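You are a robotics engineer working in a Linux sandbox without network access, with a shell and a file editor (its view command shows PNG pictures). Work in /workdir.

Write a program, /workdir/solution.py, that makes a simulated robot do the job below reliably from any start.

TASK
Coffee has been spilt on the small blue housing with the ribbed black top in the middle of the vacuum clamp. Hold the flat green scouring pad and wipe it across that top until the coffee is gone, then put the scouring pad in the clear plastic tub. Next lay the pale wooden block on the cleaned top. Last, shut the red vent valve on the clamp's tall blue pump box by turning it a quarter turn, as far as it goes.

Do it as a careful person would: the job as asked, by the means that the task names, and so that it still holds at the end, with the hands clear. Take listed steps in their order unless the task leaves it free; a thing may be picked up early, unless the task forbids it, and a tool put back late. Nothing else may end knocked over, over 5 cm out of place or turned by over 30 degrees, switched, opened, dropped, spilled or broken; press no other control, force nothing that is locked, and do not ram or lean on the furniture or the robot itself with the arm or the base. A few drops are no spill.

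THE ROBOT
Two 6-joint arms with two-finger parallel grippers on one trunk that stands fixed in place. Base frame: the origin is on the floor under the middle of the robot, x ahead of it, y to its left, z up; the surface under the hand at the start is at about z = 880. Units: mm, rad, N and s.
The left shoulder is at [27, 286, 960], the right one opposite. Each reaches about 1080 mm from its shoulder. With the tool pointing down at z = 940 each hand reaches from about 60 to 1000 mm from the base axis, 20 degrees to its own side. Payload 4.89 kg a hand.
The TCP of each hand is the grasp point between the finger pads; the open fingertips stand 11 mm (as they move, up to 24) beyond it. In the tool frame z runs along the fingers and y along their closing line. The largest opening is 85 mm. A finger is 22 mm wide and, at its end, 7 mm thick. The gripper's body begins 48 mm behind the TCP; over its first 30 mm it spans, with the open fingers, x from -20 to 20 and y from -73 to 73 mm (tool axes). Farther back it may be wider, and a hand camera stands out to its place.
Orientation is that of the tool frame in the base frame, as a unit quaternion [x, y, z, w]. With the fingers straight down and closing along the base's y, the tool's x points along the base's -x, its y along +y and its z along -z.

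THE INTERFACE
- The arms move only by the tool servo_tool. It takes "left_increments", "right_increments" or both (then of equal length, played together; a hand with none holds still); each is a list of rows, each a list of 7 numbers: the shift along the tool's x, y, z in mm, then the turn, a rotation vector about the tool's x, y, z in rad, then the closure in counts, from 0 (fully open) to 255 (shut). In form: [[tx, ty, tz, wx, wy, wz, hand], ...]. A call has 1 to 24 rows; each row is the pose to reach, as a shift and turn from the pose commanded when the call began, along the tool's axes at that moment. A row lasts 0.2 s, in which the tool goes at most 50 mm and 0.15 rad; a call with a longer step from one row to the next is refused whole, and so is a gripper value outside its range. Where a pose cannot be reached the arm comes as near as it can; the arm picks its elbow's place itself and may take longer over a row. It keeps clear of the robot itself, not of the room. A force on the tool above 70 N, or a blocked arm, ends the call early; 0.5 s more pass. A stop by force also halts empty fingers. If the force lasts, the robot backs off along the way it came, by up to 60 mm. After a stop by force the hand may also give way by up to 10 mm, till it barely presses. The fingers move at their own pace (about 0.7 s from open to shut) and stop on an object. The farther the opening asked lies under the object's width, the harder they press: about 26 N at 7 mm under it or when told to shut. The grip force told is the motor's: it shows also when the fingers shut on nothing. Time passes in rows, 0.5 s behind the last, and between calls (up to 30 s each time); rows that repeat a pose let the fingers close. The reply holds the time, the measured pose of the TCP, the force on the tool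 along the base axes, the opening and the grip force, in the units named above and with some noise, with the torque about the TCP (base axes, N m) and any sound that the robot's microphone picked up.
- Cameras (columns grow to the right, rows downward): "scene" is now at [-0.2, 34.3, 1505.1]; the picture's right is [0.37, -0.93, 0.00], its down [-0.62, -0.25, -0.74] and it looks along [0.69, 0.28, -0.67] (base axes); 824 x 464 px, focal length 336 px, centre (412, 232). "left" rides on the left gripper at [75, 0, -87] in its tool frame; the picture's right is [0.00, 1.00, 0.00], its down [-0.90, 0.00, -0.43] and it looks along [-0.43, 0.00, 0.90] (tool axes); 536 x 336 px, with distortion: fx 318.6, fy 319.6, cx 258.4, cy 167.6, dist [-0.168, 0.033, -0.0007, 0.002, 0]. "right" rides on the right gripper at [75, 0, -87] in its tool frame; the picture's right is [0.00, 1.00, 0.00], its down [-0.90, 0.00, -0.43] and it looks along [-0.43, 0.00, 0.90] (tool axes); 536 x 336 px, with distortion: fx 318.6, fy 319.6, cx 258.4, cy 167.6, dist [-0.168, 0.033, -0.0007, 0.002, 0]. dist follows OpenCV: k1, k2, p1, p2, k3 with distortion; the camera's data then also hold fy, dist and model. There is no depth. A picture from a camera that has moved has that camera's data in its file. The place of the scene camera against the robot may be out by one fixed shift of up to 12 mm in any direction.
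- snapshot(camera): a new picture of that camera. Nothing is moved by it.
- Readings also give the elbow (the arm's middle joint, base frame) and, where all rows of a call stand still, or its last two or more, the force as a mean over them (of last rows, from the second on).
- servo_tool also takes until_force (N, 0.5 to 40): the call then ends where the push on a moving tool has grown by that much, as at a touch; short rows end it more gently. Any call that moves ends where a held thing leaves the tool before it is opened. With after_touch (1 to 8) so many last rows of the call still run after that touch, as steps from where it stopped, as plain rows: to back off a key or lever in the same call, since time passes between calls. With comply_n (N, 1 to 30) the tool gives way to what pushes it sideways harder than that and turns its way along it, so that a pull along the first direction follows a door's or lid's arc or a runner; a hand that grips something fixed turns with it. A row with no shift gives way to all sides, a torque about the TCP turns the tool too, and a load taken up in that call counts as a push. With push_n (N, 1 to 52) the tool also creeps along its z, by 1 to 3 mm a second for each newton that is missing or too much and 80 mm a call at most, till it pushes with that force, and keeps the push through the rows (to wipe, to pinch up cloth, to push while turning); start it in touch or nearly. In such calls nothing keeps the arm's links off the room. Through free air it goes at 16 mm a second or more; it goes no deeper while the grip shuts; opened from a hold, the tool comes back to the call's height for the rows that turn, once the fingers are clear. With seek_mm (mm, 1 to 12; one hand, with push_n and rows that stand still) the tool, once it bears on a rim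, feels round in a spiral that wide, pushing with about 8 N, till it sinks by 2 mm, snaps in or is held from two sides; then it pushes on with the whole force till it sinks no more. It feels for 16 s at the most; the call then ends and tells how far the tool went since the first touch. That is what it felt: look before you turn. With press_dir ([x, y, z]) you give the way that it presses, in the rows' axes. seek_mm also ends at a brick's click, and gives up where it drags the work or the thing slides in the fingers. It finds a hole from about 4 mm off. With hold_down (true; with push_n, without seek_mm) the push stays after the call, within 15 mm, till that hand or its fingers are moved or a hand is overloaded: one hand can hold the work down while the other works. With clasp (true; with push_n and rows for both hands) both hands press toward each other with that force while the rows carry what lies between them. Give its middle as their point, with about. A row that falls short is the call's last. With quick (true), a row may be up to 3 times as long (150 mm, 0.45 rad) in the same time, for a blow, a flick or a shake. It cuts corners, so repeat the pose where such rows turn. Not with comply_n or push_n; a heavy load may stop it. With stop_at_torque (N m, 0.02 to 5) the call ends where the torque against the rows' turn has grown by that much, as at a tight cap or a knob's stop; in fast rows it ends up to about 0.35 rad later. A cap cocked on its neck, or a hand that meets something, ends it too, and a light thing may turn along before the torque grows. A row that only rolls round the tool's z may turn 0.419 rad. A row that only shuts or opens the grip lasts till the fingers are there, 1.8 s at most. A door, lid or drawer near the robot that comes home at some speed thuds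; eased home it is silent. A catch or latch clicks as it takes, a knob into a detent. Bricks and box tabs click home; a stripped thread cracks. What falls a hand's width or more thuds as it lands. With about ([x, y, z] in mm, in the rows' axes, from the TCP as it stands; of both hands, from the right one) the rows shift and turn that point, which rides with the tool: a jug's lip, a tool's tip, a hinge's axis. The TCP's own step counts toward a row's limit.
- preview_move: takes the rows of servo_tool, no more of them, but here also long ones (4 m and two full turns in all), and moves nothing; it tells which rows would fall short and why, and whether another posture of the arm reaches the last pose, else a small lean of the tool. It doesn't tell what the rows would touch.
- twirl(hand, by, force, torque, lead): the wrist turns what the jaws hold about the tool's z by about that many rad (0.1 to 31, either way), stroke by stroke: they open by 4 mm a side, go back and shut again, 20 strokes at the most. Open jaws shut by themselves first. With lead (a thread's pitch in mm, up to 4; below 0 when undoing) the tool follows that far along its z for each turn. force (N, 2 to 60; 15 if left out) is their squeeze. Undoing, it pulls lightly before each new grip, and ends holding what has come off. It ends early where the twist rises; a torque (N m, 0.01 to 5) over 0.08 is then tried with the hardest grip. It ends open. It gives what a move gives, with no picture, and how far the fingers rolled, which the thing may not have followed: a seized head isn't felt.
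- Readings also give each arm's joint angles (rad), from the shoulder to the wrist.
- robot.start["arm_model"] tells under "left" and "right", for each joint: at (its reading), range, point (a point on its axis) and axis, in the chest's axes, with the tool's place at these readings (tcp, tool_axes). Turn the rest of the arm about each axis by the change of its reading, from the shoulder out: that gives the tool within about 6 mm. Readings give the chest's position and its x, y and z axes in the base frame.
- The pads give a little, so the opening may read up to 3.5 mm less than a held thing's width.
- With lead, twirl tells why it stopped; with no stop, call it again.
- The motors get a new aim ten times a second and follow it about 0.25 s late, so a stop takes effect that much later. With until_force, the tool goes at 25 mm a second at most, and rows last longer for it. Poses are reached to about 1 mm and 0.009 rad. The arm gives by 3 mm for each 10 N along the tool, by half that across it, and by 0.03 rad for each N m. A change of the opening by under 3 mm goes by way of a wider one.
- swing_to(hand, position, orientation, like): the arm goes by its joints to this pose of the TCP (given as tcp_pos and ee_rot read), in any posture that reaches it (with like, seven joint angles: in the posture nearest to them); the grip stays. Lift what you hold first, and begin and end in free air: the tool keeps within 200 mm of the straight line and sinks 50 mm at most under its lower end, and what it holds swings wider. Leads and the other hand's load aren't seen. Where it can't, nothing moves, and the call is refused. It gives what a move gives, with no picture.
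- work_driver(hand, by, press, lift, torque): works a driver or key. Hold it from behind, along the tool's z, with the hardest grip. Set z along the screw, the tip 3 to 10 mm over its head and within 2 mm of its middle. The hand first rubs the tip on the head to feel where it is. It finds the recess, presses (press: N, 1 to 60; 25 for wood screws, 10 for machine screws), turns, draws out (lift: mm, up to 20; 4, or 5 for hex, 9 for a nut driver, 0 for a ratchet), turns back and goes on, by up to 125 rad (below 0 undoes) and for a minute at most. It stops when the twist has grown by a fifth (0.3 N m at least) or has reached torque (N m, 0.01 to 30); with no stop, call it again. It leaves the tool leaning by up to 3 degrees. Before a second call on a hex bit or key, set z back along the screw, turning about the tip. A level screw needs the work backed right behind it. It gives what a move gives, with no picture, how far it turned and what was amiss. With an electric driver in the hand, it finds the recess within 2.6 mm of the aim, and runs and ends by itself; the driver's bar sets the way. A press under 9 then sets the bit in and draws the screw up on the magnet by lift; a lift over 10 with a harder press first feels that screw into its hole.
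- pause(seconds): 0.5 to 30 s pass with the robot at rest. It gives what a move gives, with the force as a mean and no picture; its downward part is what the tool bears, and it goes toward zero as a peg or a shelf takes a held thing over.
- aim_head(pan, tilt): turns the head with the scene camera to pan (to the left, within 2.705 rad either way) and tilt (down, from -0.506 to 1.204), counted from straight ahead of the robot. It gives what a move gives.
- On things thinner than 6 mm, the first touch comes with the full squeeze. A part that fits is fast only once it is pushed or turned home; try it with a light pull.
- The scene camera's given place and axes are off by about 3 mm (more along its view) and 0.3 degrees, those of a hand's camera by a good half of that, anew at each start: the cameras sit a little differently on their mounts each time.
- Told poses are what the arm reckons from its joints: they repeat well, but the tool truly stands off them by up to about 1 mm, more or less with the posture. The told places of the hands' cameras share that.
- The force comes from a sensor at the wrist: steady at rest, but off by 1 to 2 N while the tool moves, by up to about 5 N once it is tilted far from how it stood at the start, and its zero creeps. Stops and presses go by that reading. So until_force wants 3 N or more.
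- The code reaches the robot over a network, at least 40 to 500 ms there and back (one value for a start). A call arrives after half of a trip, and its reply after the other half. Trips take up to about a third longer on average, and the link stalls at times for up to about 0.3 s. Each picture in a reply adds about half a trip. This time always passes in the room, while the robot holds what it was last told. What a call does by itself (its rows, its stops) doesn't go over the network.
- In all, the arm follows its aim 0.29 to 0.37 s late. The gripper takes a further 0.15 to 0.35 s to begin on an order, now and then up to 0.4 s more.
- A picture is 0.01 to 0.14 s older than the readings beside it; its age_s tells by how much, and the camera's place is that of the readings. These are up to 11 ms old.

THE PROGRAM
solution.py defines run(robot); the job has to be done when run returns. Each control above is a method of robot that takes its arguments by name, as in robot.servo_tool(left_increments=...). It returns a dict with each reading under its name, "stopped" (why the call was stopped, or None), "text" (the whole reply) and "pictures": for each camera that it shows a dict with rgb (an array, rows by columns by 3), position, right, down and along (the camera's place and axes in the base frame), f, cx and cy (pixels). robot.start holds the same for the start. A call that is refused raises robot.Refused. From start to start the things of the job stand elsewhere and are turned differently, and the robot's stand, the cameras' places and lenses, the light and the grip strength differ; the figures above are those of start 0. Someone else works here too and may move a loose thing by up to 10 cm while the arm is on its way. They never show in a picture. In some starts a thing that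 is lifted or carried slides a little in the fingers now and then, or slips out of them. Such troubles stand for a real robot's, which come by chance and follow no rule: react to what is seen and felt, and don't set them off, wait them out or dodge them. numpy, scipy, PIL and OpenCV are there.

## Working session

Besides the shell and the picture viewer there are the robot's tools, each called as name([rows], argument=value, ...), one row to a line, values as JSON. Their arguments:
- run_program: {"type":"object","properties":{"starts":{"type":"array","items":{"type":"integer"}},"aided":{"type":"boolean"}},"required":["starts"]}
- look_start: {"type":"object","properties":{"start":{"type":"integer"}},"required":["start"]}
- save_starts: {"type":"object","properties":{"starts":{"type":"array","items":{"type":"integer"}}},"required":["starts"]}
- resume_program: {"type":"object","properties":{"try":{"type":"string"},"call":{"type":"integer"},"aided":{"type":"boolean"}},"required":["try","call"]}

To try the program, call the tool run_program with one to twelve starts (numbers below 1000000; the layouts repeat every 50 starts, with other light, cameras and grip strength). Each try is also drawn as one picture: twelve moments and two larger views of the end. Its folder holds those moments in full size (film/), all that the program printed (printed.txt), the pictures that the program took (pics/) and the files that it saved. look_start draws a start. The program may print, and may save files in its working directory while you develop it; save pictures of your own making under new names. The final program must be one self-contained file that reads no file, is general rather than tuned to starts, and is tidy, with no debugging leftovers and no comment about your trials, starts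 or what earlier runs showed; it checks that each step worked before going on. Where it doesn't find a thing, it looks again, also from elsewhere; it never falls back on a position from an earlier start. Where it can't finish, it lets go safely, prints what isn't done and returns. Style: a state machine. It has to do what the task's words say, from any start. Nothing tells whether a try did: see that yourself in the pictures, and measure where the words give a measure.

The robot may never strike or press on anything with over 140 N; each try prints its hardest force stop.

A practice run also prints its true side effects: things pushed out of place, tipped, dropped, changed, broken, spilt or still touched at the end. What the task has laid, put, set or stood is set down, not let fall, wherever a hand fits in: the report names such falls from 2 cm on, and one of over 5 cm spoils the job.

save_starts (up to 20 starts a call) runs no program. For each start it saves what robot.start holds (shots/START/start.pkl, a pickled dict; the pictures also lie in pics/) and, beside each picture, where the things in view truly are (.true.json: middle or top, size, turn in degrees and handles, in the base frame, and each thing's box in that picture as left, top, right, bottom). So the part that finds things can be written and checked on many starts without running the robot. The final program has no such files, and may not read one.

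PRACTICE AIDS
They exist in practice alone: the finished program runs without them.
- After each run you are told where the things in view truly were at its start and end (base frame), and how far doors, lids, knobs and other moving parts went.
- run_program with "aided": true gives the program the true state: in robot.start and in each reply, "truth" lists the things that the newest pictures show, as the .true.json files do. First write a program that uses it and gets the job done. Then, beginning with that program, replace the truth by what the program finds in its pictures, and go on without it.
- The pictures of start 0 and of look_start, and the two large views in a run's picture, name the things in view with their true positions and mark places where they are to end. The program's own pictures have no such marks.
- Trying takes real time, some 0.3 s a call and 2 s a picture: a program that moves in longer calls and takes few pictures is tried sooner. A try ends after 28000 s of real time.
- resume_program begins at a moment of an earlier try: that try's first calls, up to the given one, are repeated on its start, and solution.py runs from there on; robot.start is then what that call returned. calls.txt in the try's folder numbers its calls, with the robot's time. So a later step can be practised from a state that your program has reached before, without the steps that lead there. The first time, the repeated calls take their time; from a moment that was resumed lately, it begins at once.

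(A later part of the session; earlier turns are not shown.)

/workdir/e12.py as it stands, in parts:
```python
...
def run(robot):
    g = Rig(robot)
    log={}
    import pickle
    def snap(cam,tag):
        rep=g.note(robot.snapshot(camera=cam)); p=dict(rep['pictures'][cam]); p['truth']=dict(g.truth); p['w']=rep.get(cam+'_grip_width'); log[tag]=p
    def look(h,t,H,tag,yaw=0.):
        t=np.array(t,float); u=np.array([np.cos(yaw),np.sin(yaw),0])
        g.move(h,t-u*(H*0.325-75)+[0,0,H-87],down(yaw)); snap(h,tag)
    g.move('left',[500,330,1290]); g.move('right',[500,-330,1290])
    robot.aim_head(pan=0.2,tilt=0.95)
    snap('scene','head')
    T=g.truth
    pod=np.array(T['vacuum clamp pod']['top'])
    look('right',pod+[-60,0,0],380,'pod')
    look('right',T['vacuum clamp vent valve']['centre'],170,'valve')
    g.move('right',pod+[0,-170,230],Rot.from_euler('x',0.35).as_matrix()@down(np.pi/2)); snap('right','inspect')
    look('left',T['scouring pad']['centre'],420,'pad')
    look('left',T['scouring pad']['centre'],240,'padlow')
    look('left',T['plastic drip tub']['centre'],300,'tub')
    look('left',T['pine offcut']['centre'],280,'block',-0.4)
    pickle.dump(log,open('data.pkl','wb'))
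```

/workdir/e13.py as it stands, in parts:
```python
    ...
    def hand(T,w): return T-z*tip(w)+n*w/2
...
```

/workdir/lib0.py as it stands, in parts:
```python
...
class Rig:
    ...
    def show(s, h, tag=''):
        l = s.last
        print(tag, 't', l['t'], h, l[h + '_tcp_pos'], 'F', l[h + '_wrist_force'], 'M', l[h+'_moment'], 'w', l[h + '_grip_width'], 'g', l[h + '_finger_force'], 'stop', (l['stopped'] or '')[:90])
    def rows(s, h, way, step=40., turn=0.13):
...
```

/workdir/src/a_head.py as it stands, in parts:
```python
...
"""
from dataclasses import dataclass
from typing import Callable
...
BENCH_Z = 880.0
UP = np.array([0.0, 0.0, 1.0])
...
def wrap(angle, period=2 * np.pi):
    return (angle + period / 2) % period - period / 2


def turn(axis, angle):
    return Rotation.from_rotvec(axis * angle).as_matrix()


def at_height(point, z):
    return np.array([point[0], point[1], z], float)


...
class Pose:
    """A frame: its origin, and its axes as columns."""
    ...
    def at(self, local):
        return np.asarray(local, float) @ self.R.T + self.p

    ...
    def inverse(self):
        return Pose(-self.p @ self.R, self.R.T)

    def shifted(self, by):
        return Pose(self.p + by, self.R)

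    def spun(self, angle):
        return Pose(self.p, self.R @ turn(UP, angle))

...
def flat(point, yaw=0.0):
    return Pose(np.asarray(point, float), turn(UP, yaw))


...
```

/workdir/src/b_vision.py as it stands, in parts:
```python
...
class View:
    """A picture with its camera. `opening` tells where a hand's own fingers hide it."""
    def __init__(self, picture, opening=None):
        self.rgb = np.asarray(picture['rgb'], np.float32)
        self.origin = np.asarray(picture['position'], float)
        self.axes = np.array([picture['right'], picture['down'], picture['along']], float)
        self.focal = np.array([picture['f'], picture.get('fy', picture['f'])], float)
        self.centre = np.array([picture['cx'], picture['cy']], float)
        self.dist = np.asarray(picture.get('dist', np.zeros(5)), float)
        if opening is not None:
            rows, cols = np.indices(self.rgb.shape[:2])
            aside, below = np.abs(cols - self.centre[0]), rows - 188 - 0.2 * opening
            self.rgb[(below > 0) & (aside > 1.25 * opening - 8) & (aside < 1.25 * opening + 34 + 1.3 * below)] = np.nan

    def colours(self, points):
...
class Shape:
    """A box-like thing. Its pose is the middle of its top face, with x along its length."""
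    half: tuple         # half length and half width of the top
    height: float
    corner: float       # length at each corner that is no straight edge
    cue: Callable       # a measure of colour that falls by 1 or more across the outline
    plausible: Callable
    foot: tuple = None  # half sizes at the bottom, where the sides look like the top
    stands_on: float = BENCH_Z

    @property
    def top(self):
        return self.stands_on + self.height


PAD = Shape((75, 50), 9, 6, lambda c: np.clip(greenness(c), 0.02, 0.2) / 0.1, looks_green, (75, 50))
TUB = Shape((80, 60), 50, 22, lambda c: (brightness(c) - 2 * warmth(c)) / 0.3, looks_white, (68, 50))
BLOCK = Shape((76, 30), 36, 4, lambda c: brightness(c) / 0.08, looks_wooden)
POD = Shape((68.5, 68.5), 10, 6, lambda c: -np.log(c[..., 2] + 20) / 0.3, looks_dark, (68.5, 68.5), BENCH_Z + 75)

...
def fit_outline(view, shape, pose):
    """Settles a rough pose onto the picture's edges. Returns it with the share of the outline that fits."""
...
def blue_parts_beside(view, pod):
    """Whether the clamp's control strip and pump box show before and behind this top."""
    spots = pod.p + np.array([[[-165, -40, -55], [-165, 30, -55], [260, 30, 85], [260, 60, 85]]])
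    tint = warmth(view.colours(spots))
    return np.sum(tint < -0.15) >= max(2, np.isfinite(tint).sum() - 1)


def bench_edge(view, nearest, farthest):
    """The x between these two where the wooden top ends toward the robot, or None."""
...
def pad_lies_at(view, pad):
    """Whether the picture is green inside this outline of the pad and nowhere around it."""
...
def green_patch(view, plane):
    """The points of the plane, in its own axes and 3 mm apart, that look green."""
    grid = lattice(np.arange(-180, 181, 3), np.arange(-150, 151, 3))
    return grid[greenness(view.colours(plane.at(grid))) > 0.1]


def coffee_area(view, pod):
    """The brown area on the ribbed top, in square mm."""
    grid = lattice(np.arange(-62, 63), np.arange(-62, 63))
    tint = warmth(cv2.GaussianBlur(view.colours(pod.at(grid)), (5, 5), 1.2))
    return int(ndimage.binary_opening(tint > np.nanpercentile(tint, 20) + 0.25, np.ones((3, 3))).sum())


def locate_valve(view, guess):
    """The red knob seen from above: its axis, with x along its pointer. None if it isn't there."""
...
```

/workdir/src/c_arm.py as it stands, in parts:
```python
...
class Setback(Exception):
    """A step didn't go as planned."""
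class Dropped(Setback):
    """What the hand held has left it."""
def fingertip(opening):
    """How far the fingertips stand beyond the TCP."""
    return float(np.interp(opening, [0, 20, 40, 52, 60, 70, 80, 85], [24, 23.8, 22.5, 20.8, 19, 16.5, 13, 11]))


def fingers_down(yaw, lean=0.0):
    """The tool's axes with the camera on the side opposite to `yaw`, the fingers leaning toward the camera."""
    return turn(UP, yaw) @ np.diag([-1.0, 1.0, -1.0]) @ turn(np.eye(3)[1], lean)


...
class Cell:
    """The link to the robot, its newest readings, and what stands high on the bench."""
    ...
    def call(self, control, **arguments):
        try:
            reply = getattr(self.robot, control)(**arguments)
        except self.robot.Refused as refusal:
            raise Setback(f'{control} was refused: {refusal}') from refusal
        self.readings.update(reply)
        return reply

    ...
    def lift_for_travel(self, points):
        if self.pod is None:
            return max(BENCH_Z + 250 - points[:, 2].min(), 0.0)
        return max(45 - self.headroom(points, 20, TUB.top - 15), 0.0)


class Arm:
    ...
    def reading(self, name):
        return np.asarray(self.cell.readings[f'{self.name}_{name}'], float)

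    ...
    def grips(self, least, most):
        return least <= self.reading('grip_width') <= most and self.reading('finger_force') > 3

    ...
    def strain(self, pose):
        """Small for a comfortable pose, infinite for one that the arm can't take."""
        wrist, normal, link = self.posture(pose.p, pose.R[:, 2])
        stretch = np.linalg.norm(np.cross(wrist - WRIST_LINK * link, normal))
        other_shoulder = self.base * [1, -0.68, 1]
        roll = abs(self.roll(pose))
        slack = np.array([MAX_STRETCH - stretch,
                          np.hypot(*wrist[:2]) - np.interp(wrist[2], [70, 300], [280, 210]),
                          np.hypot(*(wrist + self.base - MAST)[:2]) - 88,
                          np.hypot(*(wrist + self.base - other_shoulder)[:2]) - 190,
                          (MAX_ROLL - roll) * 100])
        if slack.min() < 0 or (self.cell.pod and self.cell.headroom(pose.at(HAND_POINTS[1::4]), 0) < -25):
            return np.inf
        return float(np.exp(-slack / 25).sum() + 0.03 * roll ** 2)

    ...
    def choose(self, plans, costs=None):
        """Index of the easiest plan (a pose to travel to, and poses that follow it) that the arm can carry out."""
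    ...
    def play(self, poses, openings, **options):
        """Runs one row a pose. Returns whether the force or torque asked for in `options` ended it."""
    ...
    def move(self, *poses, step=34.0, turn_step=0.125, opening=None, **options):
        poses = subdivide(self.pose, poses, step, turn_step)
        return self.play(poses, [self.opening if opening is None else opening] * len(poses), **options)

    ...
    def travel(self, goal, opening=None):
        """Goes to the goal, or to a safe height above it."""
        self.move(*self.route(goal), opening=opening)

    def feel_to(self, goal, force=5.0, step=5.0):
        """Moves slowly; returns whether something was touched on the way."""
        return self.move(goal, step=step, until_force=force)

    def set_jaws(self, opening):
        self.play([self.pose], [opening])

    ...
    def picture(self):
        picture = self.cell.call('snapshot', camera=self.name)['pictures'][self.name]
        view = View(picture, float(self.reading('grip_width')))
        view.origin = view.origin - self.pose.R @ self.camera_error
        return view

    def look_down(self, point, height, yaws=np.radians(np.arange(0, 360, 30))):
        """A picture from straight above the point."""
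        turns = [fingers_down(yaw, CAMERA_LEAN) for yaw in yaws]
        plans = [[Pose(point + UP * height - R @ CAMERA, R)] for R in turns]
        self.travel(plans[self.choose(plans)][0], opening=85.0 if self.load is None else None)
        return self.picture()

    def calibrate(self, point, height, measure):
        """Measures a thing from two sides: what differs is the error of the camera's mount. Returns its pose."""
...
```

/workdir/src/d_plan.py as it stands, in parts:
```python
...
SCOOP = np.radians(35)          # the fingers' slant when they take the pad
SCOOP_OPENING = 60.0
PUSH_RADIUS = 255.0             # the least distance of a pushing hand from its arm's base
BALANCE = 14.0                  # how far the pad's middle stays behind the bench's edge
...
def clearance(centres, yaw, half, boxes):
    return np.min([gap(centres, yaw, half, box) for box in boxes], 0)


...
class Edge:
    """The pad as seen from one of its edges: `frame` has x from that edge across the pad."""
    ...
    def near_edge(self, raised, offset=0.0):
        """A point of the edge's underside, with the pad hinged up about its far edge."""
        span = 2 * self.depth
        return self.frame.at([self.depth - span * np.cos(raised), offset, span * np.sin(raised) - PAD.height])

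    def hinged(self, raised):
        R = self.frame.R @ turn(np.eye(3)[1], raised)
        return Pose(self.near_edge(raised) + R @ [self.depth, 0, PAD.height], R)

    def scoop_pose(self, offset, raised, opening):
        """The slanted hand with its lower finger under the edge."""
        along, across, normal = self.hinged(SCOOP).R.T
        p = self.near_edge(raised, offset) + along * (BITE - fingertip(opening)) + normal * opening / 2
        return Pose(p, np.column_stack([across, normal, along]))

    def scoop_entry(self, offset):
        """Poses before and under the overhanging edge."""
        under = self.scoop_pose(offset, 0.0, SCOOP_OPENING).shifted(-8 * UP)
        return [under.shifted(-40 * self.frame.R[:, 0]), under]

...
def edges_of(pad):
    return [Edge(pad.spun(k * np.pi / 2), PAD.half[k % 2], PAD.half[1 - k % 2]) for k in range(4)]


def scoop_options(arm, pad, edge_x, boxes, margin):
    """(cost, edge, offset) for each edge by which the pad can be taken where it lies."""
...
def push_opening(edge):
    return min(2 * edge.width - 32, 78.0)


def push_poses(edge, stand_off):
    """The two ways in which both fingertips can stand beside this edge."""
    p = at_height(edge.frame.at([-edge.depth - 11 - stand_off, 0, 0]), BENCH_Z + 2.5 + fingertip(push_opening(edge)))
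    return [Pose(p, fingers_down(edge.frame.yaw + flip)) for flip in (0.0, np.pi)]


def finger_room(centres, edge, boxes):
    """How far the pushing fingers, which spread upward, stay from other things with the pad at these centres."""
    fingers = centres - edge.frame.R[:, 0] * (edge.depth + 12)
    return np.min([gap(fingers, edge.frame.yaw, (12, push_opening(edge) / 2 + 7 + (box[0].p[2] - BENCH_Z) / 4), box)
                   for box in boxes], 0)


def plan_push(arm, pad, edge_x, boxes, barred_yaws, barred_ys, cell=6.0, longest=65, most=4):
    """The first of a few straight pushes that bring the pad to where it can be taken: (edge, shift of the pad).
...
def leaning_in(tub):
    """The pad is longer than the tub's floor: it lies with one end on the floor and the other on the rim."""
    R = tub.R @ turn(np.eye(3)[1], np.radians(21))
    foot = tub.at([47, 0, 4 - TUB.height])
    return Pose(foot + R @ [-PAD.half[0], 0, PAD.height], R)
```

run_program(starts=[1], aided=true)

```text
start 1: the program ran to its end; ended at 16 s after 98 calls; force stops 0; side effects: scourer was laid on the spill, not wiped over it; picture: runs/017_start1/film.png
truly, at the start (base frame, mm): scouring pad middle [389.0, 108.0, 885.0], turned -176.0 degrees; plastic drip tub middle [525.0, 329.0, 905.0], turned 31.0 degrees; pine offcut middle [755.0, 115.0, 898.0], turned -13.0 degrees; vacuum clamp pod top [558.0, -210.0, 965.0], turned -90.0 degrees; vacuum clamp vent valve middle [823.0, -260.0, 1061.0], turned to 90.0 degrees (shut 0.0, open 90.0); vacuum clamp switch middle [383.0, -130.0, 916.0], slid to 0.0 (shut 0.0, open 14.0)
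truly, at the end (base frame, mm): scouring pad middle [389.0, 108.0, 885.0], turned -176.0 degrees; plastic drip tub middle [525.0, 329.0, 905.0], turned 31.0 degrees; pine offcut middle [755.0, 115.0, 898.0], turned -13.0 degrees; vacuum clamp pod top [558.0, -210.0, 965.0], turned -90.0 degrees; vacuum clamp vent valve middle [823.0, -260.0, 1061.0], turned to 90.0 degrees (shut 0.0, open 90.0); bare fibreboard door middle [558.0, -724.0, 925.0], turned -88.0 degrees
truly, parts that move: vacuum clamp vent valve turns from 0 (shut) to 90 (open) degrees: 90 at the start, 90 to 90 on the way, 90 at the end; vacuum clamp switch slides from 0 (shut) to 14 (open) mm: 0 at the start, 0 to 0 on the way, 0 at the end
-0.39492050567611353 [-0.407, -0.429, 0.0, 1.878, 1.449, 1.567, -0.407] 0.7000406215578734 [-0.714, -0.356, 0.0, 1.496, 1.138, 1.569, -0.714]
900  -90  X X . . . . . .
900    0  X X . . . . . .
900   60  X X X . . . . .
900  150  X X X . . . . .
1000  -90  X . . . . . . .
1000    0  X . . . . . . .
1000   60  . . . . . . . .
1000  150  X X . . . . . .
1100  -90  . . . . . . . .
1100    0  . . . . . . . .
1100   60  . . . . . . . .
1100  150  . . . . . . . .
```

```bash
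cd /workdir; sed -i 's/np.interp(wrist\[2\], \[70, 300\], \[280, 210\])/np.interp(wrist[2], [70, 180, 300], [280, 215, 195])/' src/c_arm.py; sed -i 's/PUSH_RADIUS = 255.0/PUSH_RADIUS = 224.0/' src/d_plan.py
python3 - <<'E'
s=open('/workdir/src/b_vision.py').read()
s=s.replace("""            self.rgb[(below > 0) & (aside > 1.25 * opening - 8) & (aside < 1.25 * opening + 34 + 1.3 * below)] = np.nan
""","""            fingers = (below > 0) & (aside > 1.25 * opening - 8) & (aside < 1.25 * opening + 34 + 1.3 * below)
            held_pad = (opening < PAD.height) & (aside < 22)
            self.rgb[fingers | held_pad] = np.nan
""").replace("np.asarray(picture['rgb'], np.float32)","np.array(picture['rgb'], np.float32)")
open('/workdir/src/b_vision.py','w').write(s)
E
cat > src/e_job.py <<'E'

# ---------------------------------------------------------------- the job

LOOK_HEIGHT = 240.0
WORK_AREA = np.array([580.0, 200.0, 0.0]), (380, 620)      # middle and half sizes
PARKED = {'left': np.array([500.0, 330.0, 1290.0]), 'right': np.array([380.0, -520.0, 1280.0])}
VALVE_FROM_POD = np.array([265.0, -50.0, 96.0])
VALVE_SHUT = np.radians(45)     # where the label SHUT stands, from the clamp's long axis
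WIPE_SLANT = np.radians(35)
WIPE_FORCE = 4.0

WIPED, STOWED, LAID, SHUT = ('wiping the coffee off', 'putting the pad in the tub',
                             'laying the block on the top', 'shutting the vent valve')


class Job:
    """Each state is a method that returns the next state, or raises Setback."""

    def __init__(self, robot):
        self.cell = Cell(robot)
        self.left, self.right = Arm(self.cell, 'left'), Arm(self.cell, 'right')
        self.to_do = [WIPED, STOWED, LAID, SHUT]
        self.seen = {}              # where each shape was seen last
        self.edge_x = None
        self.held = None            # the pad's Edge in the left tool's frame
        self.carrier = None         # the arm with the block
        self.block_in_hand = None
        self.barred_yaws, self.barred_ys = [], []

    # Finding things

    def park(self, arm):
        if np.linalg.norm(arm.pose.p - PARKED[arm.name]) > 20:
            arm.travel(Pose(PARKED[arm.name], fingers_down(0.0)))

    def spot(self, view, shape):
        """Searches all of the work area that the view shows."""
        middle, span = WORK_AREA
        return locate(view, shape, flat(at_height(middle, shape.top)), span, least=0.55,
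                      accept=lambda pose: shape is not POD or blue_parts_beside(view, pose))

    def head_view(self, pan):
        for arm in (self.right, self.left):
            if arm.load is None:
                self.park(arm)
        self.cell.call('aim_head', pan=pan, tilt=0.95)
        return View(self.cell.call('snapshot', camera='scene')['pictures']['scene'])

    def guesses(self, shape):
        """Where it was last, then where the head sees it, then where the hands see it from high up."""
        yield self.seen.get(shape)
        yield self.spot(self.head_view(0.3), shape)
        for x, y in ((450, 100), (650, 150), (450, 400), (500, 620), (450, -200), (650, -150)):
            arm, other = (self.left, self.right) if y > 0 else (self.right, self.left)
            self.park(other)
            yield self.spot(arm.look_down(np.array([x, y, BENCH_Z]), 400), shape)

    def find(self, shape, arm):
        """Measures a thing from straight above."""
        for guess in self.guesses(shape):
            for _ in range(3):
                if guess is None:
                    break
                pose = locate(arm.look_down(guess.p, LOOK_HEIGHT), shape, flat(guess.p), (150, 150))
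                if pose and np.linalg.norm(pose.p - guess.p) < 40:
                    self.seen[shape] = pose
                    return pose
                guess = pose
        raise Setback(f'the {shape.name} is nowhere to be seen')

    def nearest_arm(self, point):
        """The arm that stands nearest to the point, with the other one put out of its way."""
        arm, other = sorted((self.left, self.right), key=lambda arm: np.linalg.norm(arm.base - point))
        self.park(other)
        return arm

    def obstacles(self, *shapes):
        plate = self.cell.pod @ flat([66, 0, BENCH_Z + 10 - POD.top]), (274, 130)
        return [plate] + [(self.seen[shape], shape.half) for shape in shapes]

    def survey(self):
        view = self.head_view(0.2)
        self.seen = {shape: self.spot(view, shape) for shape in (POD, PAD, TUB, BLOCK)}
        point = self.find(POD, self.right).p
        pod = self.right.calibrate(point, LOOK_HEIGHT, lambda view: locate(view, POD, flat(point), (30, 30)))
        self.cell.pod = flat(pod.p, wrap(pod.yaw, np.pi / 2))
        return self.map_bench

    def map_bench(self):
        self.park(self.right)
        point = self.find(TUB, self.left).p
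        self.seen[TUB] = self.left.calibrate(point, LOOK_HEIGHT, lambda view: locate(view, TUB, flat(point), (30, 30)))
        self.find(BLOCK, self.left)
        clamp_front = self.cell.pod.p[0] - 208
        view = self.left.look_down(np.array([clamp_front + 50, 150, BENCH_Z]), 280, np.radians([-90, 90]))
        self.edge_x = bench_edge(view, clamp_front - 60, clamp_front + 5)
        if self.edge_x is None:
            raise Setback("the bench's edge is not to be seen")
        return self.find_pad

    # Taking the pad

    def find_pad(self):
        pad = self.find(PAD, self.left)
        barred = any(abs(pad.p[1] - y) < 15 for y in self.barred_ys)
        if not barred and scoop_options(self.left, pad, self.edge_x, self.obstacles(TUB, BLOCK), 4.0):
            return self.take_pad
        return self.slide_pad

    def slide_pad(self):
        arm, pad, boxes = self.left, self.seen[PAD], self.obstacles(TUB, BLOCK)
        edge, shift = plan_push(arm, pad, self.edge_x, boxes, self.barred_yaws, self.barred_ys)
        self.barred_yaws.append(edge.frame.yaw)
        stand_off = float(np.clip(finger_room(pad.p, edge, boxes) / 2, 4, 9))
        plans = [[beside, touching, touching.shifted(shift)]
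                 for beside, touching in zip(push_poses(edge, stand_off), push_poses(edge, 0))]
        beside, touching, pushed = plans[arm.choose(plans)]
        arm.travel(beside, opening=push_opening(edge))
        if not pad_lies_at(arm.picture(), pad):
            self.barred_yaws.clear()
            return self.find_pad
        if arm.feel_to(beside):
            raise Setback('the fingers met something beside the pad')
        arm.move(touching, step=3)
        blocked = arm.feel_to(pushed, force=8)
        self.seen[PAD] = pad.shifted(at_height(arm.pose.p - touching.p, 0))
        self.barred_yaws.clear()
        arm.shift(-4 * edge.frame.R[:, 0])
        if blocked:
            raise Setback('the pad met something')
        return self.find_pad

    def take_pad(self):
        arm, pad = self.left, self.seen[PAD]
        options = scoop_options(arm, pad, self.edge_x, self.obstacles(TUB, BLOCK), 4.0)
        self.barred_ys.append(pad.p[1])
        _, edge, offset = options[arm.choose([edge.scoop_entry(offset) for _, edge, offset in options])]
        self.barred_ys.pop()
        before, under = edge.scoop_entry(offset)
        arm.travel(before, opening=SCOOP_OPENING)
        if not pad_lies_at(arm.picture(), pad):
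            return self.find_pad
        if arm.feel_to(before, force=6) or arm.feel_to(under, force=6):
            raise Setback("the fingers met something at the bench's edge")
        arm.move(*(edge.scoop_pose(offset, raised, SCOOP_OPENING) for raised in np.linspace(0, SCOOP, 10)))
        openings = np.linspace(SCOOP_OPENING, PAD.height, 8)
        arm.play([edge.scoop_pose(offset, SCOOP, opening) for opening in openings], openings)
        arm.set_jaws(0)
        if not arm.grips(2.5, PAD.height + 3):
            raise Setback('the fingers missed the pad')
        self.hold_pad(Edge(edge.hinged(SCOOP), edge.depth, edge.width))
        arm.shift([15, 0, 40], step=15)
        return self.wipe if WIPED in self.to_do else self.stow_pad

    def hold_pad(self, edge):
        self.held = Edge(self.left.pose.inverse() @ edge.frame, edge.depth, edge.width)
        self.left.load = self.held.frame.at(box_corners((edge.depth, edge.width), PAD.height))

    # Wiping

    def wipe_pose(self, lane, along, above):
        """The left hand holding the pad's far edge across the ribs at this place of the top."""
        R = turn(UP, -np.pi / 2) @ turn(np.eye(3)[1], WIPE_SLANT)
        pad = Pose(np.array([lane, along, above]) + R @ [-self.held.depth, 0, PAD.height], R)
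        return self.cell.pod @ pad @ self.held.frame.inverse()

    def inspect(self):
        """A slanted view of the top, free of glare. It also tells how the pad sits in the left hand."""
        R = turn(np.eye(3)[0], 0.35) @ fingers_down(np.pi / 2)
        station = self.cell.pod @ Pose(np.array([0.0, -170.0, 230.0]), R)
        if np.linalg.norm(self.right.pose.p - station.p) > 10:
            self.right.travel(station, opening=85.0)
        view, tool = self.right.picture(), self.left.pose
        pad = locate(view, PAD, tool @ self.held.frame, (60, 60), least=0.5)
        if pad:
            self.hold_pad(max(edges_of(pad), key=lambda edge: edge.frame.R[:, 0] @ tool.R[:, 2]))
        return view

    def wipe(self):
        arm = self.left
        arm.travel(self.wipe_pose(0, 85, 45))
        self.inspect()
        spread = max(74 - self.held.width, 6)
        for lane in (-spread, spread, -spread, spread):
            arm.move(self.wipe_pose(lane, -69, 25), self.wipe_pose(lane, -69, 14))
            zero = arm.reading('wrist_force')[2]
            if not arm.feel_to(self.wipe_pose(lane, -69, -14), force=3, step=2):
                raise Setback('the pad did not meet the top')
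            arm.shift(134 * self.cell.pod.R[:, 1], step=10, push_n=max(WIPE_FORCE + float(zero), 1.0),
                      press_dir=(-UP @ arm.pose.R).tolist())
            arm.shift(25 * UP)
        return self.check_top

    def check_top(self):
        self.left.move(self.wipe_pose(0, 85, 45))
        if coffee_area(self.inspect(), self.cell.pod) > 25:
            return self.wipe
        self.to_do.remove(WIPED)
        return self.stow_pad

    # Putting the pad away

    def stow_pad(self):
        arm, held, tub = self.left, self.held, self.seen[TUB]
        by_its_end = held.depth > held.width
        slant, let_go = np.radians((24, 4) if by_its_end else (50, 19))
        rests = [Edge(edge.frame @ flat([0 if by_its_end else -5, 0, 0]), edge.depth, edge.width)
                 for end in (0, np.pi) for edge in edges_of(leaning_in(tub.spun(end))) if edge.depth == held.depth]
        goals = [rest.hinged(slant) @ held.frame.inverse() for rest in rests]
        choice = arm.choose([[goal.shifted(100 * UP), goal] for goal in goals], [-goal.p[2] / 60 for goal in goals])
        rest, goal = rests[choice], goals[choice]
        arm.travel(goal.shifted(100 * UP))
        now = locate(arm.picture(), TUB, tub, (30, 30), least=0.45)
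        if now is None or np.linalg.norm(now.p - tub.p) > 9 or abs(wrap(now.yaw - tub.yaw, np.pi)) > 0.08:
            return self.find_tub
        if not arm.feel_to(goal.shifted(18 * UP), force=4):
            arm.feel_to(goal.shifted(-6 * UP), force=3, step=2)
        if arm.pose.p[2] > goal.p[2] + 22:
            raise Setback("the pad caught on the tub's wall")
        self.let_pad_down(rest, slant, let_go)
        return self.check_tub

    def let_pad_down(self, rest, slant, let_go, opening=40.0):
        """Lifts the upper finger, then lowers the pad's edge on the other one while drawing that out."""
        arm, start = self.left, self.left.pose
        _, normal, along = start.R.T
        arm.load = None
        openings = np.linspace(PAD.height, opening, 5)
        poses = [start.shifted(normal * (w - PAD.height) / 2 + along * (fingertip(0) - fingertip(w))) for w in openings]
        arm.play(poses, openings)
        bite = fingertip(0) - self.held.near_edge(0)[2]
        way = [poses[-1].shifted(rest.near_edge(raised) - rest.near_edge(slant) - along * drawn)
               for raised, drawn in np.linspace((slant, 0), (let_go, bite - 2), 8)]
        arm.move(*way, way[-1].shifted(-20 * along), step=4)
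        arm.shift(-20 * along + 30 * UP)

    def find_tub(self):
        self.find(TUB, self.left)
        return self.stow_pad

    def check_tub(self):
        tub = self.seen[TUB]
        patch = green_patch(self.left.look_down(tub.p, LOOK_HEIGHT), tub.shifted(-12 * UP))
        inside = (np.abs(patch[:, :2]) < np.add(TUB.half, 8)).all(1)
        if inside.sum() * 9 < 0.7 * 4 * np.prod(PAD.half):
            raise Dropped('the pad is not in the tub')
        self.to_do.remove(STOWED)
        return self.take_block

    # The block

    def take_block(self, opening=73.0):
        arm = self.carrier = self.nearest_arm(self.seen[BLOCK].p)
        block = self.find(BLOCK, arm)
        grips = [Pose(np.array([shift, 0, -depth]), fingers_down(yaw, lean))
                 for yaw in (0, np.pi) for lean in (0, -0.3, 0.3) for shift in (0, -20, 20) for depth in (10, 4)]
        costs = []
        for grip in grips:
            tall = [box for box in self.obstacles(TUB) if box[0].p[2] > block.at(grip.p)[2] - 21]
            room = clearance(block.at(grip.p), block.yaw, (14, opening / 2 + 14), tall)
            costs.append(abs(grip.p[0]) / 30 + grip.p[2] / 30 + abs(grip.R[0, 2]) + max(4 - room, 0) / 4)
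        grip = grips[arm.choose([[(block @ grip).shifted(80 * UP), block @ grip] for grip in grips], costs)]
        arm.travel((block @ grip).shifted(80 * UP), opening=opening)
        now, share = fit_outline(arm.picture(), BLOCK, block)
        if share < 0.25 or np.linalg.norm(now.p - block.p) > 10:
            return self.take_block
        if arm.feel_to(block @ grip) and arm.pose.p[2] > BLOCK.top + 2:
            raise Setback('the fingers came down on something at the block')
        arm.set_jaws(0)
        if not arm.grips(2 * BLOCK.half[1] - 6, 2 * BLOCK.half[1] + 4):
            raise Setback('the fingers missed the block')
        self.block_in_hand = arm.pose.inverse() @ block
        arm.load = self.block_in_hand.at(box_corners(BLOCK.half, BLOCK.height))
        return self.lay_block

    def lay_block(self):
        arm, place = self.carrier, self.cell.pod.shifted(BLOCK.height * UP)
        yaws = np.radians(np.arange(0, 360, 30))
        goals = [place.spun(yaw) @ self.block_in_hand.inverse() for yaw in yaws]
        goal = goals[arm.choose([[goal.shifted(45 * UP), goal] for goal in goals], np.abs(wrap(yaws, np.pi / 2)))]
        arm.travel(goal)
        if not (arm.feel_to(goal.shifted(12 * UP), force=6) or arm.feel_to(goal.shifted(-12 * UP), force=6, step=1.5)):
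            raise Setback('the block did not meet the top')
        arm.load = None
        arm.set_jaws(85)
        arm.shift(55 * UP, step=20)
        return self.check_block

    def check_block(self):
        self.park(self.left)
        place = self.cell.pod.shifted(BLOCK.height * UP)
        block = locate(self.right.look_down(place.p, LOOK_HEIGHT), BLOCK, place, (60, 60))
        if block is None or np.linalg.norm(block.p - place.p) > 25:
            raise Dropped('the block is not on the top')
        self.to_do.remove(LAID)
        return self.turn_valve

    # The valve

    def find_valve(self):
        guess = self.cell.pod.at(VALVE_FROM_POD)
        for yaws in ((-150, -120, -90, -60), (60, 90, 120, 150)):
            valve = locate_valve(self.right.look_down(guess, 180, np.radians(yaws)), guess)
            if valve:
                return valve, wrap(self.cell.pod.yaw + VALVE_SHUT - valve.yaw)
        raise Setback('the valve is not to be seen')

    def turn_valve(self):
        arm = self.right
        valve, to_turn = self.find_valve()
        grip = Pose(valve.p + 23 * UP, fingers_down(valve.yaw))
        arm.travel(grip, opening=30.0)
        if arm.feel_to(grip, step=4) and arm.pose.p[2] > grip.p[2] + 5:
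            raise Setback('the fingers came down on the valve')
        arm.set_jaws(0)
        if not arm.grips(5, 16):
            raise Setback('the fingers missed the valve')
        near_stop, past_stop = (Pose(arm.pose.p, fingers_down(valve.yaw + to_turn + more)) for more in (-0.3, 0.3))
        at_stop = (arm.move(near_stop, turn_step=0.08, stop_at_torque=0.4)
                   or arm.move(past_stop, turn_step=0.026, stop_at_torque=0.25))
        arm.set_jaws(35)
        arm.shift(45 * UP, step=20)
        if not at_stop:
            raise Setback("the valve's stop was not felt")
        return self.check_valve

    def check_valve(self):
        if abs(self.find_valve()[1]) > np.radians(7):
            return self.turn_valve
        self.to_do.remove(SHUT)
        return self.clear_hands

    def clear_hands(self):
        self.park(self.right)
        self.park(self.left)
        return None

    # Setbacks

    def back_off(self):
        """Frees both hands from whatever they may touch."""
        for arm in (self.left, self.right):
            with suppress(Setback):
                if arm.load is None and arm.opening < 1:
                    arm.set_jaws(min(float(arm.reading('grip_width')) + 20, 85))
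                lift = self.cell.lift_for_travel(arm.pose.at(arm.points))
                if lift > 1:
                    away = arm.pose.shifted(-at_height(arm.pose.R[:, 2], 0) * (45 if arm.load is None else 0))
                    arm.move(away, away.shifted(lift * UP), step=15)

    def put_down(self):
        """Sets what a hand still holds down where it was taken, and lets go."""
        for arm in (self.left, self.right):
            if arm.load is not None:
                with suppress(Setback):
                    arm.feel_to(arm.pose.shifted((BENCH_Z - 5 - arm.pose.at(arm.load)[:, 2].min()) * UP), force=4)
                arm.load = None
        self.back_off()
        with suppress(Setback):
            self.clear_hands()

    def run(self):
        # state: (how often it may run, next state after a setback, next state after a drop)
        rules = {
            self.survey: (3, self.survey, None),
            self.map_bench: (6, self.map_bench, None),
            self.find_pad: (30, self.map_bench, None),
            self.slide_pad: (20, self.map_bench, None),
            self.take_pad: (8, self.find_pad, self.find_pad),
            self.wipe: (6, self.wipe, self.find_pad),
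            self.check_top: (6, self.wipe, self.find_pad),
            self.stow_pad: (7, self.find_tub, self.check_tub),
            self.find_tub: (6, self.find_tub, self.check_tub),
            self.check_tub: (5, self.check_tub, self.find_pad),
            self.take_block: (8, self.take_block, self.take_block),
            self.lay_block: (6, self.lay_block, self.check_block),
            self.check_block: (6, self.check_block, self.take_block),
            self.turn_valve: (4, self.turn_valve, None),
            self.check_valve: (4, self.check_valve, None),
            self.clear_hands: (2, self.clear_hands, None),
        }
        state, runs = self.survey, Counter()
        while state:
            limit, after_setback, after_drop = rules[state]
            runs[state] += 1
            if runs[state] > limit:
                self.put_down()
                break
            try:
                state = state()
            except Setback as setback:
                print(f'{state.__name__}: {setback}')
                self.back_off()
                state = after_drop if isinstance(setback, Dropped) else after_setback
        print('Not done: ' + ', '.join(self.to_do) if self.to_do else 'The job is done.')


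def run(robot):
    Job(robot).run()
E
python3 - <<'E'
s=open('/workdir/src/a_head.py').read()
s=s.replace("from dataclasses","from collections import Counter\nfrom contextlib import suppress\nfrom dataclasses")
s+='''
def box_corners(half, height):
    """The corners of a box, from the middle of its top."""
    return [[sx * half[0], sy * half[1], z] for sx in (-1, 1) for sy in (-1, 1) for z in (0, -height)]

'''
open('/workdir/src/a_head.py','w').write(s)
s=open('/workdir/src/b_vision.py').read()
s=s.replace("    half: tuple   ","    name: str\n    half: tuple   ").replace("PAD = Shape(","PAD = Shape('pad', ").replace("TUB = Shape(","TUB = Shape('tub', ").replace("BLOCK = Shape(","BLOCK = Shape('block', ").replace("POD = Shape(","POD = Shape('ribbed top', ")
open('/workdir/src/b_vision.py','w').write(s)
E
cat > dev.py <<'E'


# ================= development hooks =================
import functools, time as _time, traceback
_log = open('log.txt', 'w')
_truth = {}
_NAMES = {'pad': 'scouring pad', 'tub': 'plastic drip tub', 'block': 'pine offcut', 'ribbed top': 'vacuum clamp pod'}
def _say(*a):
    print(*a, file=_log, flush=True)
def _fmt(p):
    return 'None' if p is None else f'({p.p[0]:.1f},{p.p[1]:.1f},{p.p[2]:.1f}) {np.degrees(p.yaw):.1f}'
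def _tr(n):
    t = _truth.get(_NAMES.get(n, n))
    return '' if not t else f"{t.get('centre', t.get('top'))} y{t.get('yaw', t.get('now'))} t{t.get('tilt')}"
_call = Cell.call
_count = [0]
def _c(self, control, **a):
    r = _call(self, control, **a); _count[0] += 1
    for t in r.get('truth') or []: _truth[t['name']] = t
    if control == 'servo_tool':
        h = 'left' if 'left_increments' in a else 'right'
        _say(f"   #{_count[0]} t{r['t']} {h[0]} n{len(a[h+'_increments'])}", {k: v for k, v in a.items() if 'incr' not in k and k != 'press_dir'} or '', r[h+'_tcp_pos'], 'F', r[h+'_wrist_force'], 'w', r[h+'_grip_width'], (r['stopped'] or '')[11:75], r['text'][r['text'].find('heard'):][:40].replace('\n', ' ') if 'heard' in r['text'] else '')
    elif control == 'preview_move':
        if 'fall short' in r['text']: _say(f'  #{_count[0]} PREVIEW', r['text'][:170])
    elif control == 'snapshot':
        _say(f"  #{_count[0]} snap {a['camera']}", 'pad', _tr('pad'), 'blk', _tr('block'), 'tub', _tr('tub'))
    return r
Cell.call = _c
_locate = locate
def locate(view, shape, *a, **k):
    p = _locate(view, shape, *a, **k)
    t = _truth.get(_NAMES.get(shape.name)); e = ''
    if t and p:
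        c = p.p if 'top' in t else p.at([0, 0, -shape.height / 2])
        e = f"ERR {(c - t.get('centre', t.get('top'))).round(1)}"
    _say('  locate', shape.name, _fmt(p), 'q%.2f' % fit_outline(view, shape, p)[1] if p else '', e)
    return p
def _trace(name, show=str):
    f = globals()[name]
    def g(*a, **k):
        r = f(*a, **k); _say('  ' + name, show(r)); return r
    globals()[name] = g
_trace('bench_edge'); _trace('pad_lies_at'); _trace('coffee_area'); _trace('locate_valve', _fmt)
_trace('plan_push', lambda r: f'face {np.degrees(r[0].frame.yaw):.0f} d{r[0].depth} shift {r[1].round(0)}')
def _state(name):
    f = getattr(Job, name)
    @functools.wraps(f)
    def g(self, *a, **k):
        _say(f"STATE {name} #{_count[0]} t{self.cell.readings['t']}")
        try:
            return f(self, *a, **k)
        except Setback as e:
            _say('SETBACK', type(e).__name__, e); raise
        except Exception:
            _say(traceback.format_exc()); raise
    setattr(Job, name, g)
for _n in 'survey map_bench find_pad slide_pad take_pad wipe check_top stow_pad find_tub check_tub take_block lay_block check_block turn_valve check_valve clear_hands put_down regrip_pad rescue_pad find_block free_block free_pad settle_pad'.split():
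    if hasattr(Job, _n): _state(_n)
_hold = Job.hold_pad
def _h(self, edge):
    _hold(self, edge); f = self.held.frame
    _say('  HELD', f'd{edge.depth}', f.p.round(1), 'turn %.1f' % np.degrees(np.arctan2(f.R[0, 0], f.R[2, 0])), 'cam', self.left.camera_error.round(1), self.right.camera_error.round(1))
Job.hold_pad = _h
E
cat > build.sh <<'E'
#!/bin/sh
cd /workdir; cat src/a_head.py src/b_vision.py src/c_arm.py src/d_plan.py src/e_job.py > final.py
if [ "$1" = final ]; then cp final.py solution.py; else cat final.py dev.py $2 > solution.py; fi
python3 -m py_compile solution.py && wc -l final.py
E
chmod +x build.sh; ./build.sh dev
```

```text
1132 final.py
```

run_program(starts=[1,2], aided=true)

```text
start 1: the program ran to its end; ended at 342 s after 202 calls; force stops 0; side effects: none; picture: runs/018_start1/film.png
truly, at the start (base frame, mm): scouring pad middle [389.0, 108.0, 885.0], turned -176.0 degrees; plastic drip tub middle [525.0, 329.0, 905.0], turned 31.0 degrees; pine offcut middle [755.0, 115.0, 898.0], turned -13.0 degrees; vacuum clamp pod top [558.0, -210.0, 965.0], turned -90.0 degrees; vacuum clamp vent valve middle [823.0, -260.0, 1061.0], turned to 90.0 degrees (shut 0.0, open 90.0); vacuum clamp switch middle [383.0, -130.0, 916.0], slid to 0.0 (shut 0.0, open 14.0)
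truly, at the end (base frame, mm): scouring pad middle [513.0, 321.0, 913.0], turned -149.0 degrees; plastic drip tub middle [526.0, 329.0, 905.0], turned 31.0 degrees; pine offcut middle [556.0, -210.0, 983.0], turned 0.0 degrees; vacuum clamp pod top [558.0, -210.0, 965.0], turned -90.0 degrees; vacuum clamp vent valve middle [823.0, -260.0, 1061.0], turned to 90.0 degrees (shut 0.0, open 90.0); bare fibreboard door middle [558.0, -724.0, 925.0], turned -88.0 degrees
truly, parts that move: vacuum clamp vent valve turns from 0 (shut) to 90 (open) degrees: 90 at the start, 90 to 90 on the way, 90 at the end; vacuum clamp switch slides from 0 (shut) to 14 (open) mm: 0 at the start, 0 to 0 on the way, 0 at the end; cabinet hinge arm turns from 0 (shut) to 100 (open) degrees: -0 at the start, -0 to -0 on the way, -0 at the end; cabinet hinge arm turns from 0 (shut) to 100 (open) degrees: -0 at the start, -0 to -0 on the way, -0 at the end; cabinet hinge arm turns from 0 (shut) to 100 (open) degrees: -0 at the start, -0 to -0 on the way, -0 at the end; cabinet hinge arm turns from 0 (shut) to 100 (open) degrees: -0 at the start, -0 to -0 on the way, -0 at the end; cabinet hinge arm turns from 0 (shut) to 100 (open) degrees: -0 at the start, -0 to -0 on the way, -0 at the end; cabinet hinge arm turns from 0 (shut) to 100 (open) degrees: -0 at the start, -0 to -0 on the way, -0 at the end
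lay_block: it slipped out of the left hand
check_block: the block is not on the top
lay_block: it slipped out of the left hand
check_block: the block is not on the top
turn_valve: the right arm finds no way there
turn_valve: the right arm finds no way there
turn_valve: the right arm finds no way there
turn_valve: the right arm finds no way there
Not done: shutting the vent valve

start 2: the program ran to its end; ended at 201 s after 99 calls; force stops 0; side effects: none; picture: runs/018_start2/film.png
truly, at the start (base frame, mm): scouring pad middle [542.0, 144.0, 885.0], turned 103.0 degrees; plastic drip tub middle [565.0, 362.0, 905.0], turned 84.0 degrees; pine offcut middle [845.0, 88.0, 898.0], turned -158.0 degrees; vacuum clamp pod top [508.0, -160.0, 965.0], turned -90.0 degrees; vacuum clamp vent valve middle [773.0, -210.0, 1061.0], turned to 90.0 degrees (shut 0.0, open 90.0); vacuum clamp switch middle [333.0, -80.0, 916.0], slid to 0.0 (shut 0.0, open 14.0)
truly, at the end (base frame, mm): scouring pad middle [501.0, -199.0, 970.0], turned -1.0 degrees; plastic drip tub middle [565.0, 362.0, 905.0], turned 84.0 degrees; pine offcut middle [845.0, 88.0, 898.0], turned -158.0 degrees; vacuum clamp pod top [508.0, -160.0, 965.0], turned -90.0 degrees; vacuum clamp vent valve middle [773.0, -210.0, 1061.0], turned to 90.0 degrees (shut 0.0, open 90.0); bare fibreboard door middle [508.0, -674.0, 925.0], turned -88.0 degrees; bare fibreboard door middle [508.0, -672.0, 907.0], turned -89.0 degrees; bare fibreboard door middle [508.0, -670.0, 889.0], turned -90.0 degrees
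truly, parts that move: vacuum clamp vent valve turns from 0 (shut) to 90 (open) degrees: 90 at the start, 90 to 90 on the way, 90 at the end; vacuum clamp switch slides from 0 (shut) to 14 (open) mm: 0 at the start, 0 to 0 on the way, 0 at the end; cabinet hinge arm turns from 0 (shut) to 100 (open) degrees: -0 at the start, -0 to -0 on the way, -0 at the end; cabinet hinge arm turns from 0 (shut) to 100 (open) degrees: -0 at the start, -0 to -0 on the way, -0 at the end; cabinet hinge arm turns from 0 (shut) to 100 (open) degrees: -0 at the start, -0 to -0 on the way, -0 at the end; cabinet hinge arm turns from 0 (shut) to 100 (open) degrees: -0 at the start, -0 to -0 on the way, -0 at the end; cabinet hinge arm turns from 0 (shut) to 100 (open) degrees: -0 at the start, -0 to -0 on the way, -0 at the end; cabinet hinge arm turns from 0 (shut) to 100 (open) degrees: -0 at the start, -0 to -0 on the way, -0 at the end
wipe: the pad did not meet the top
wipe: the pad did not meet the top
wipe: the pad did not meet the top
wipe: the pad did not meet the top
wipe: the pad did not meet the top
wipe: the pad did not meet the top
Not done: wiping the coffee off, putting the pad in the tub, laying the block on the top, shutting the vent valve
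```

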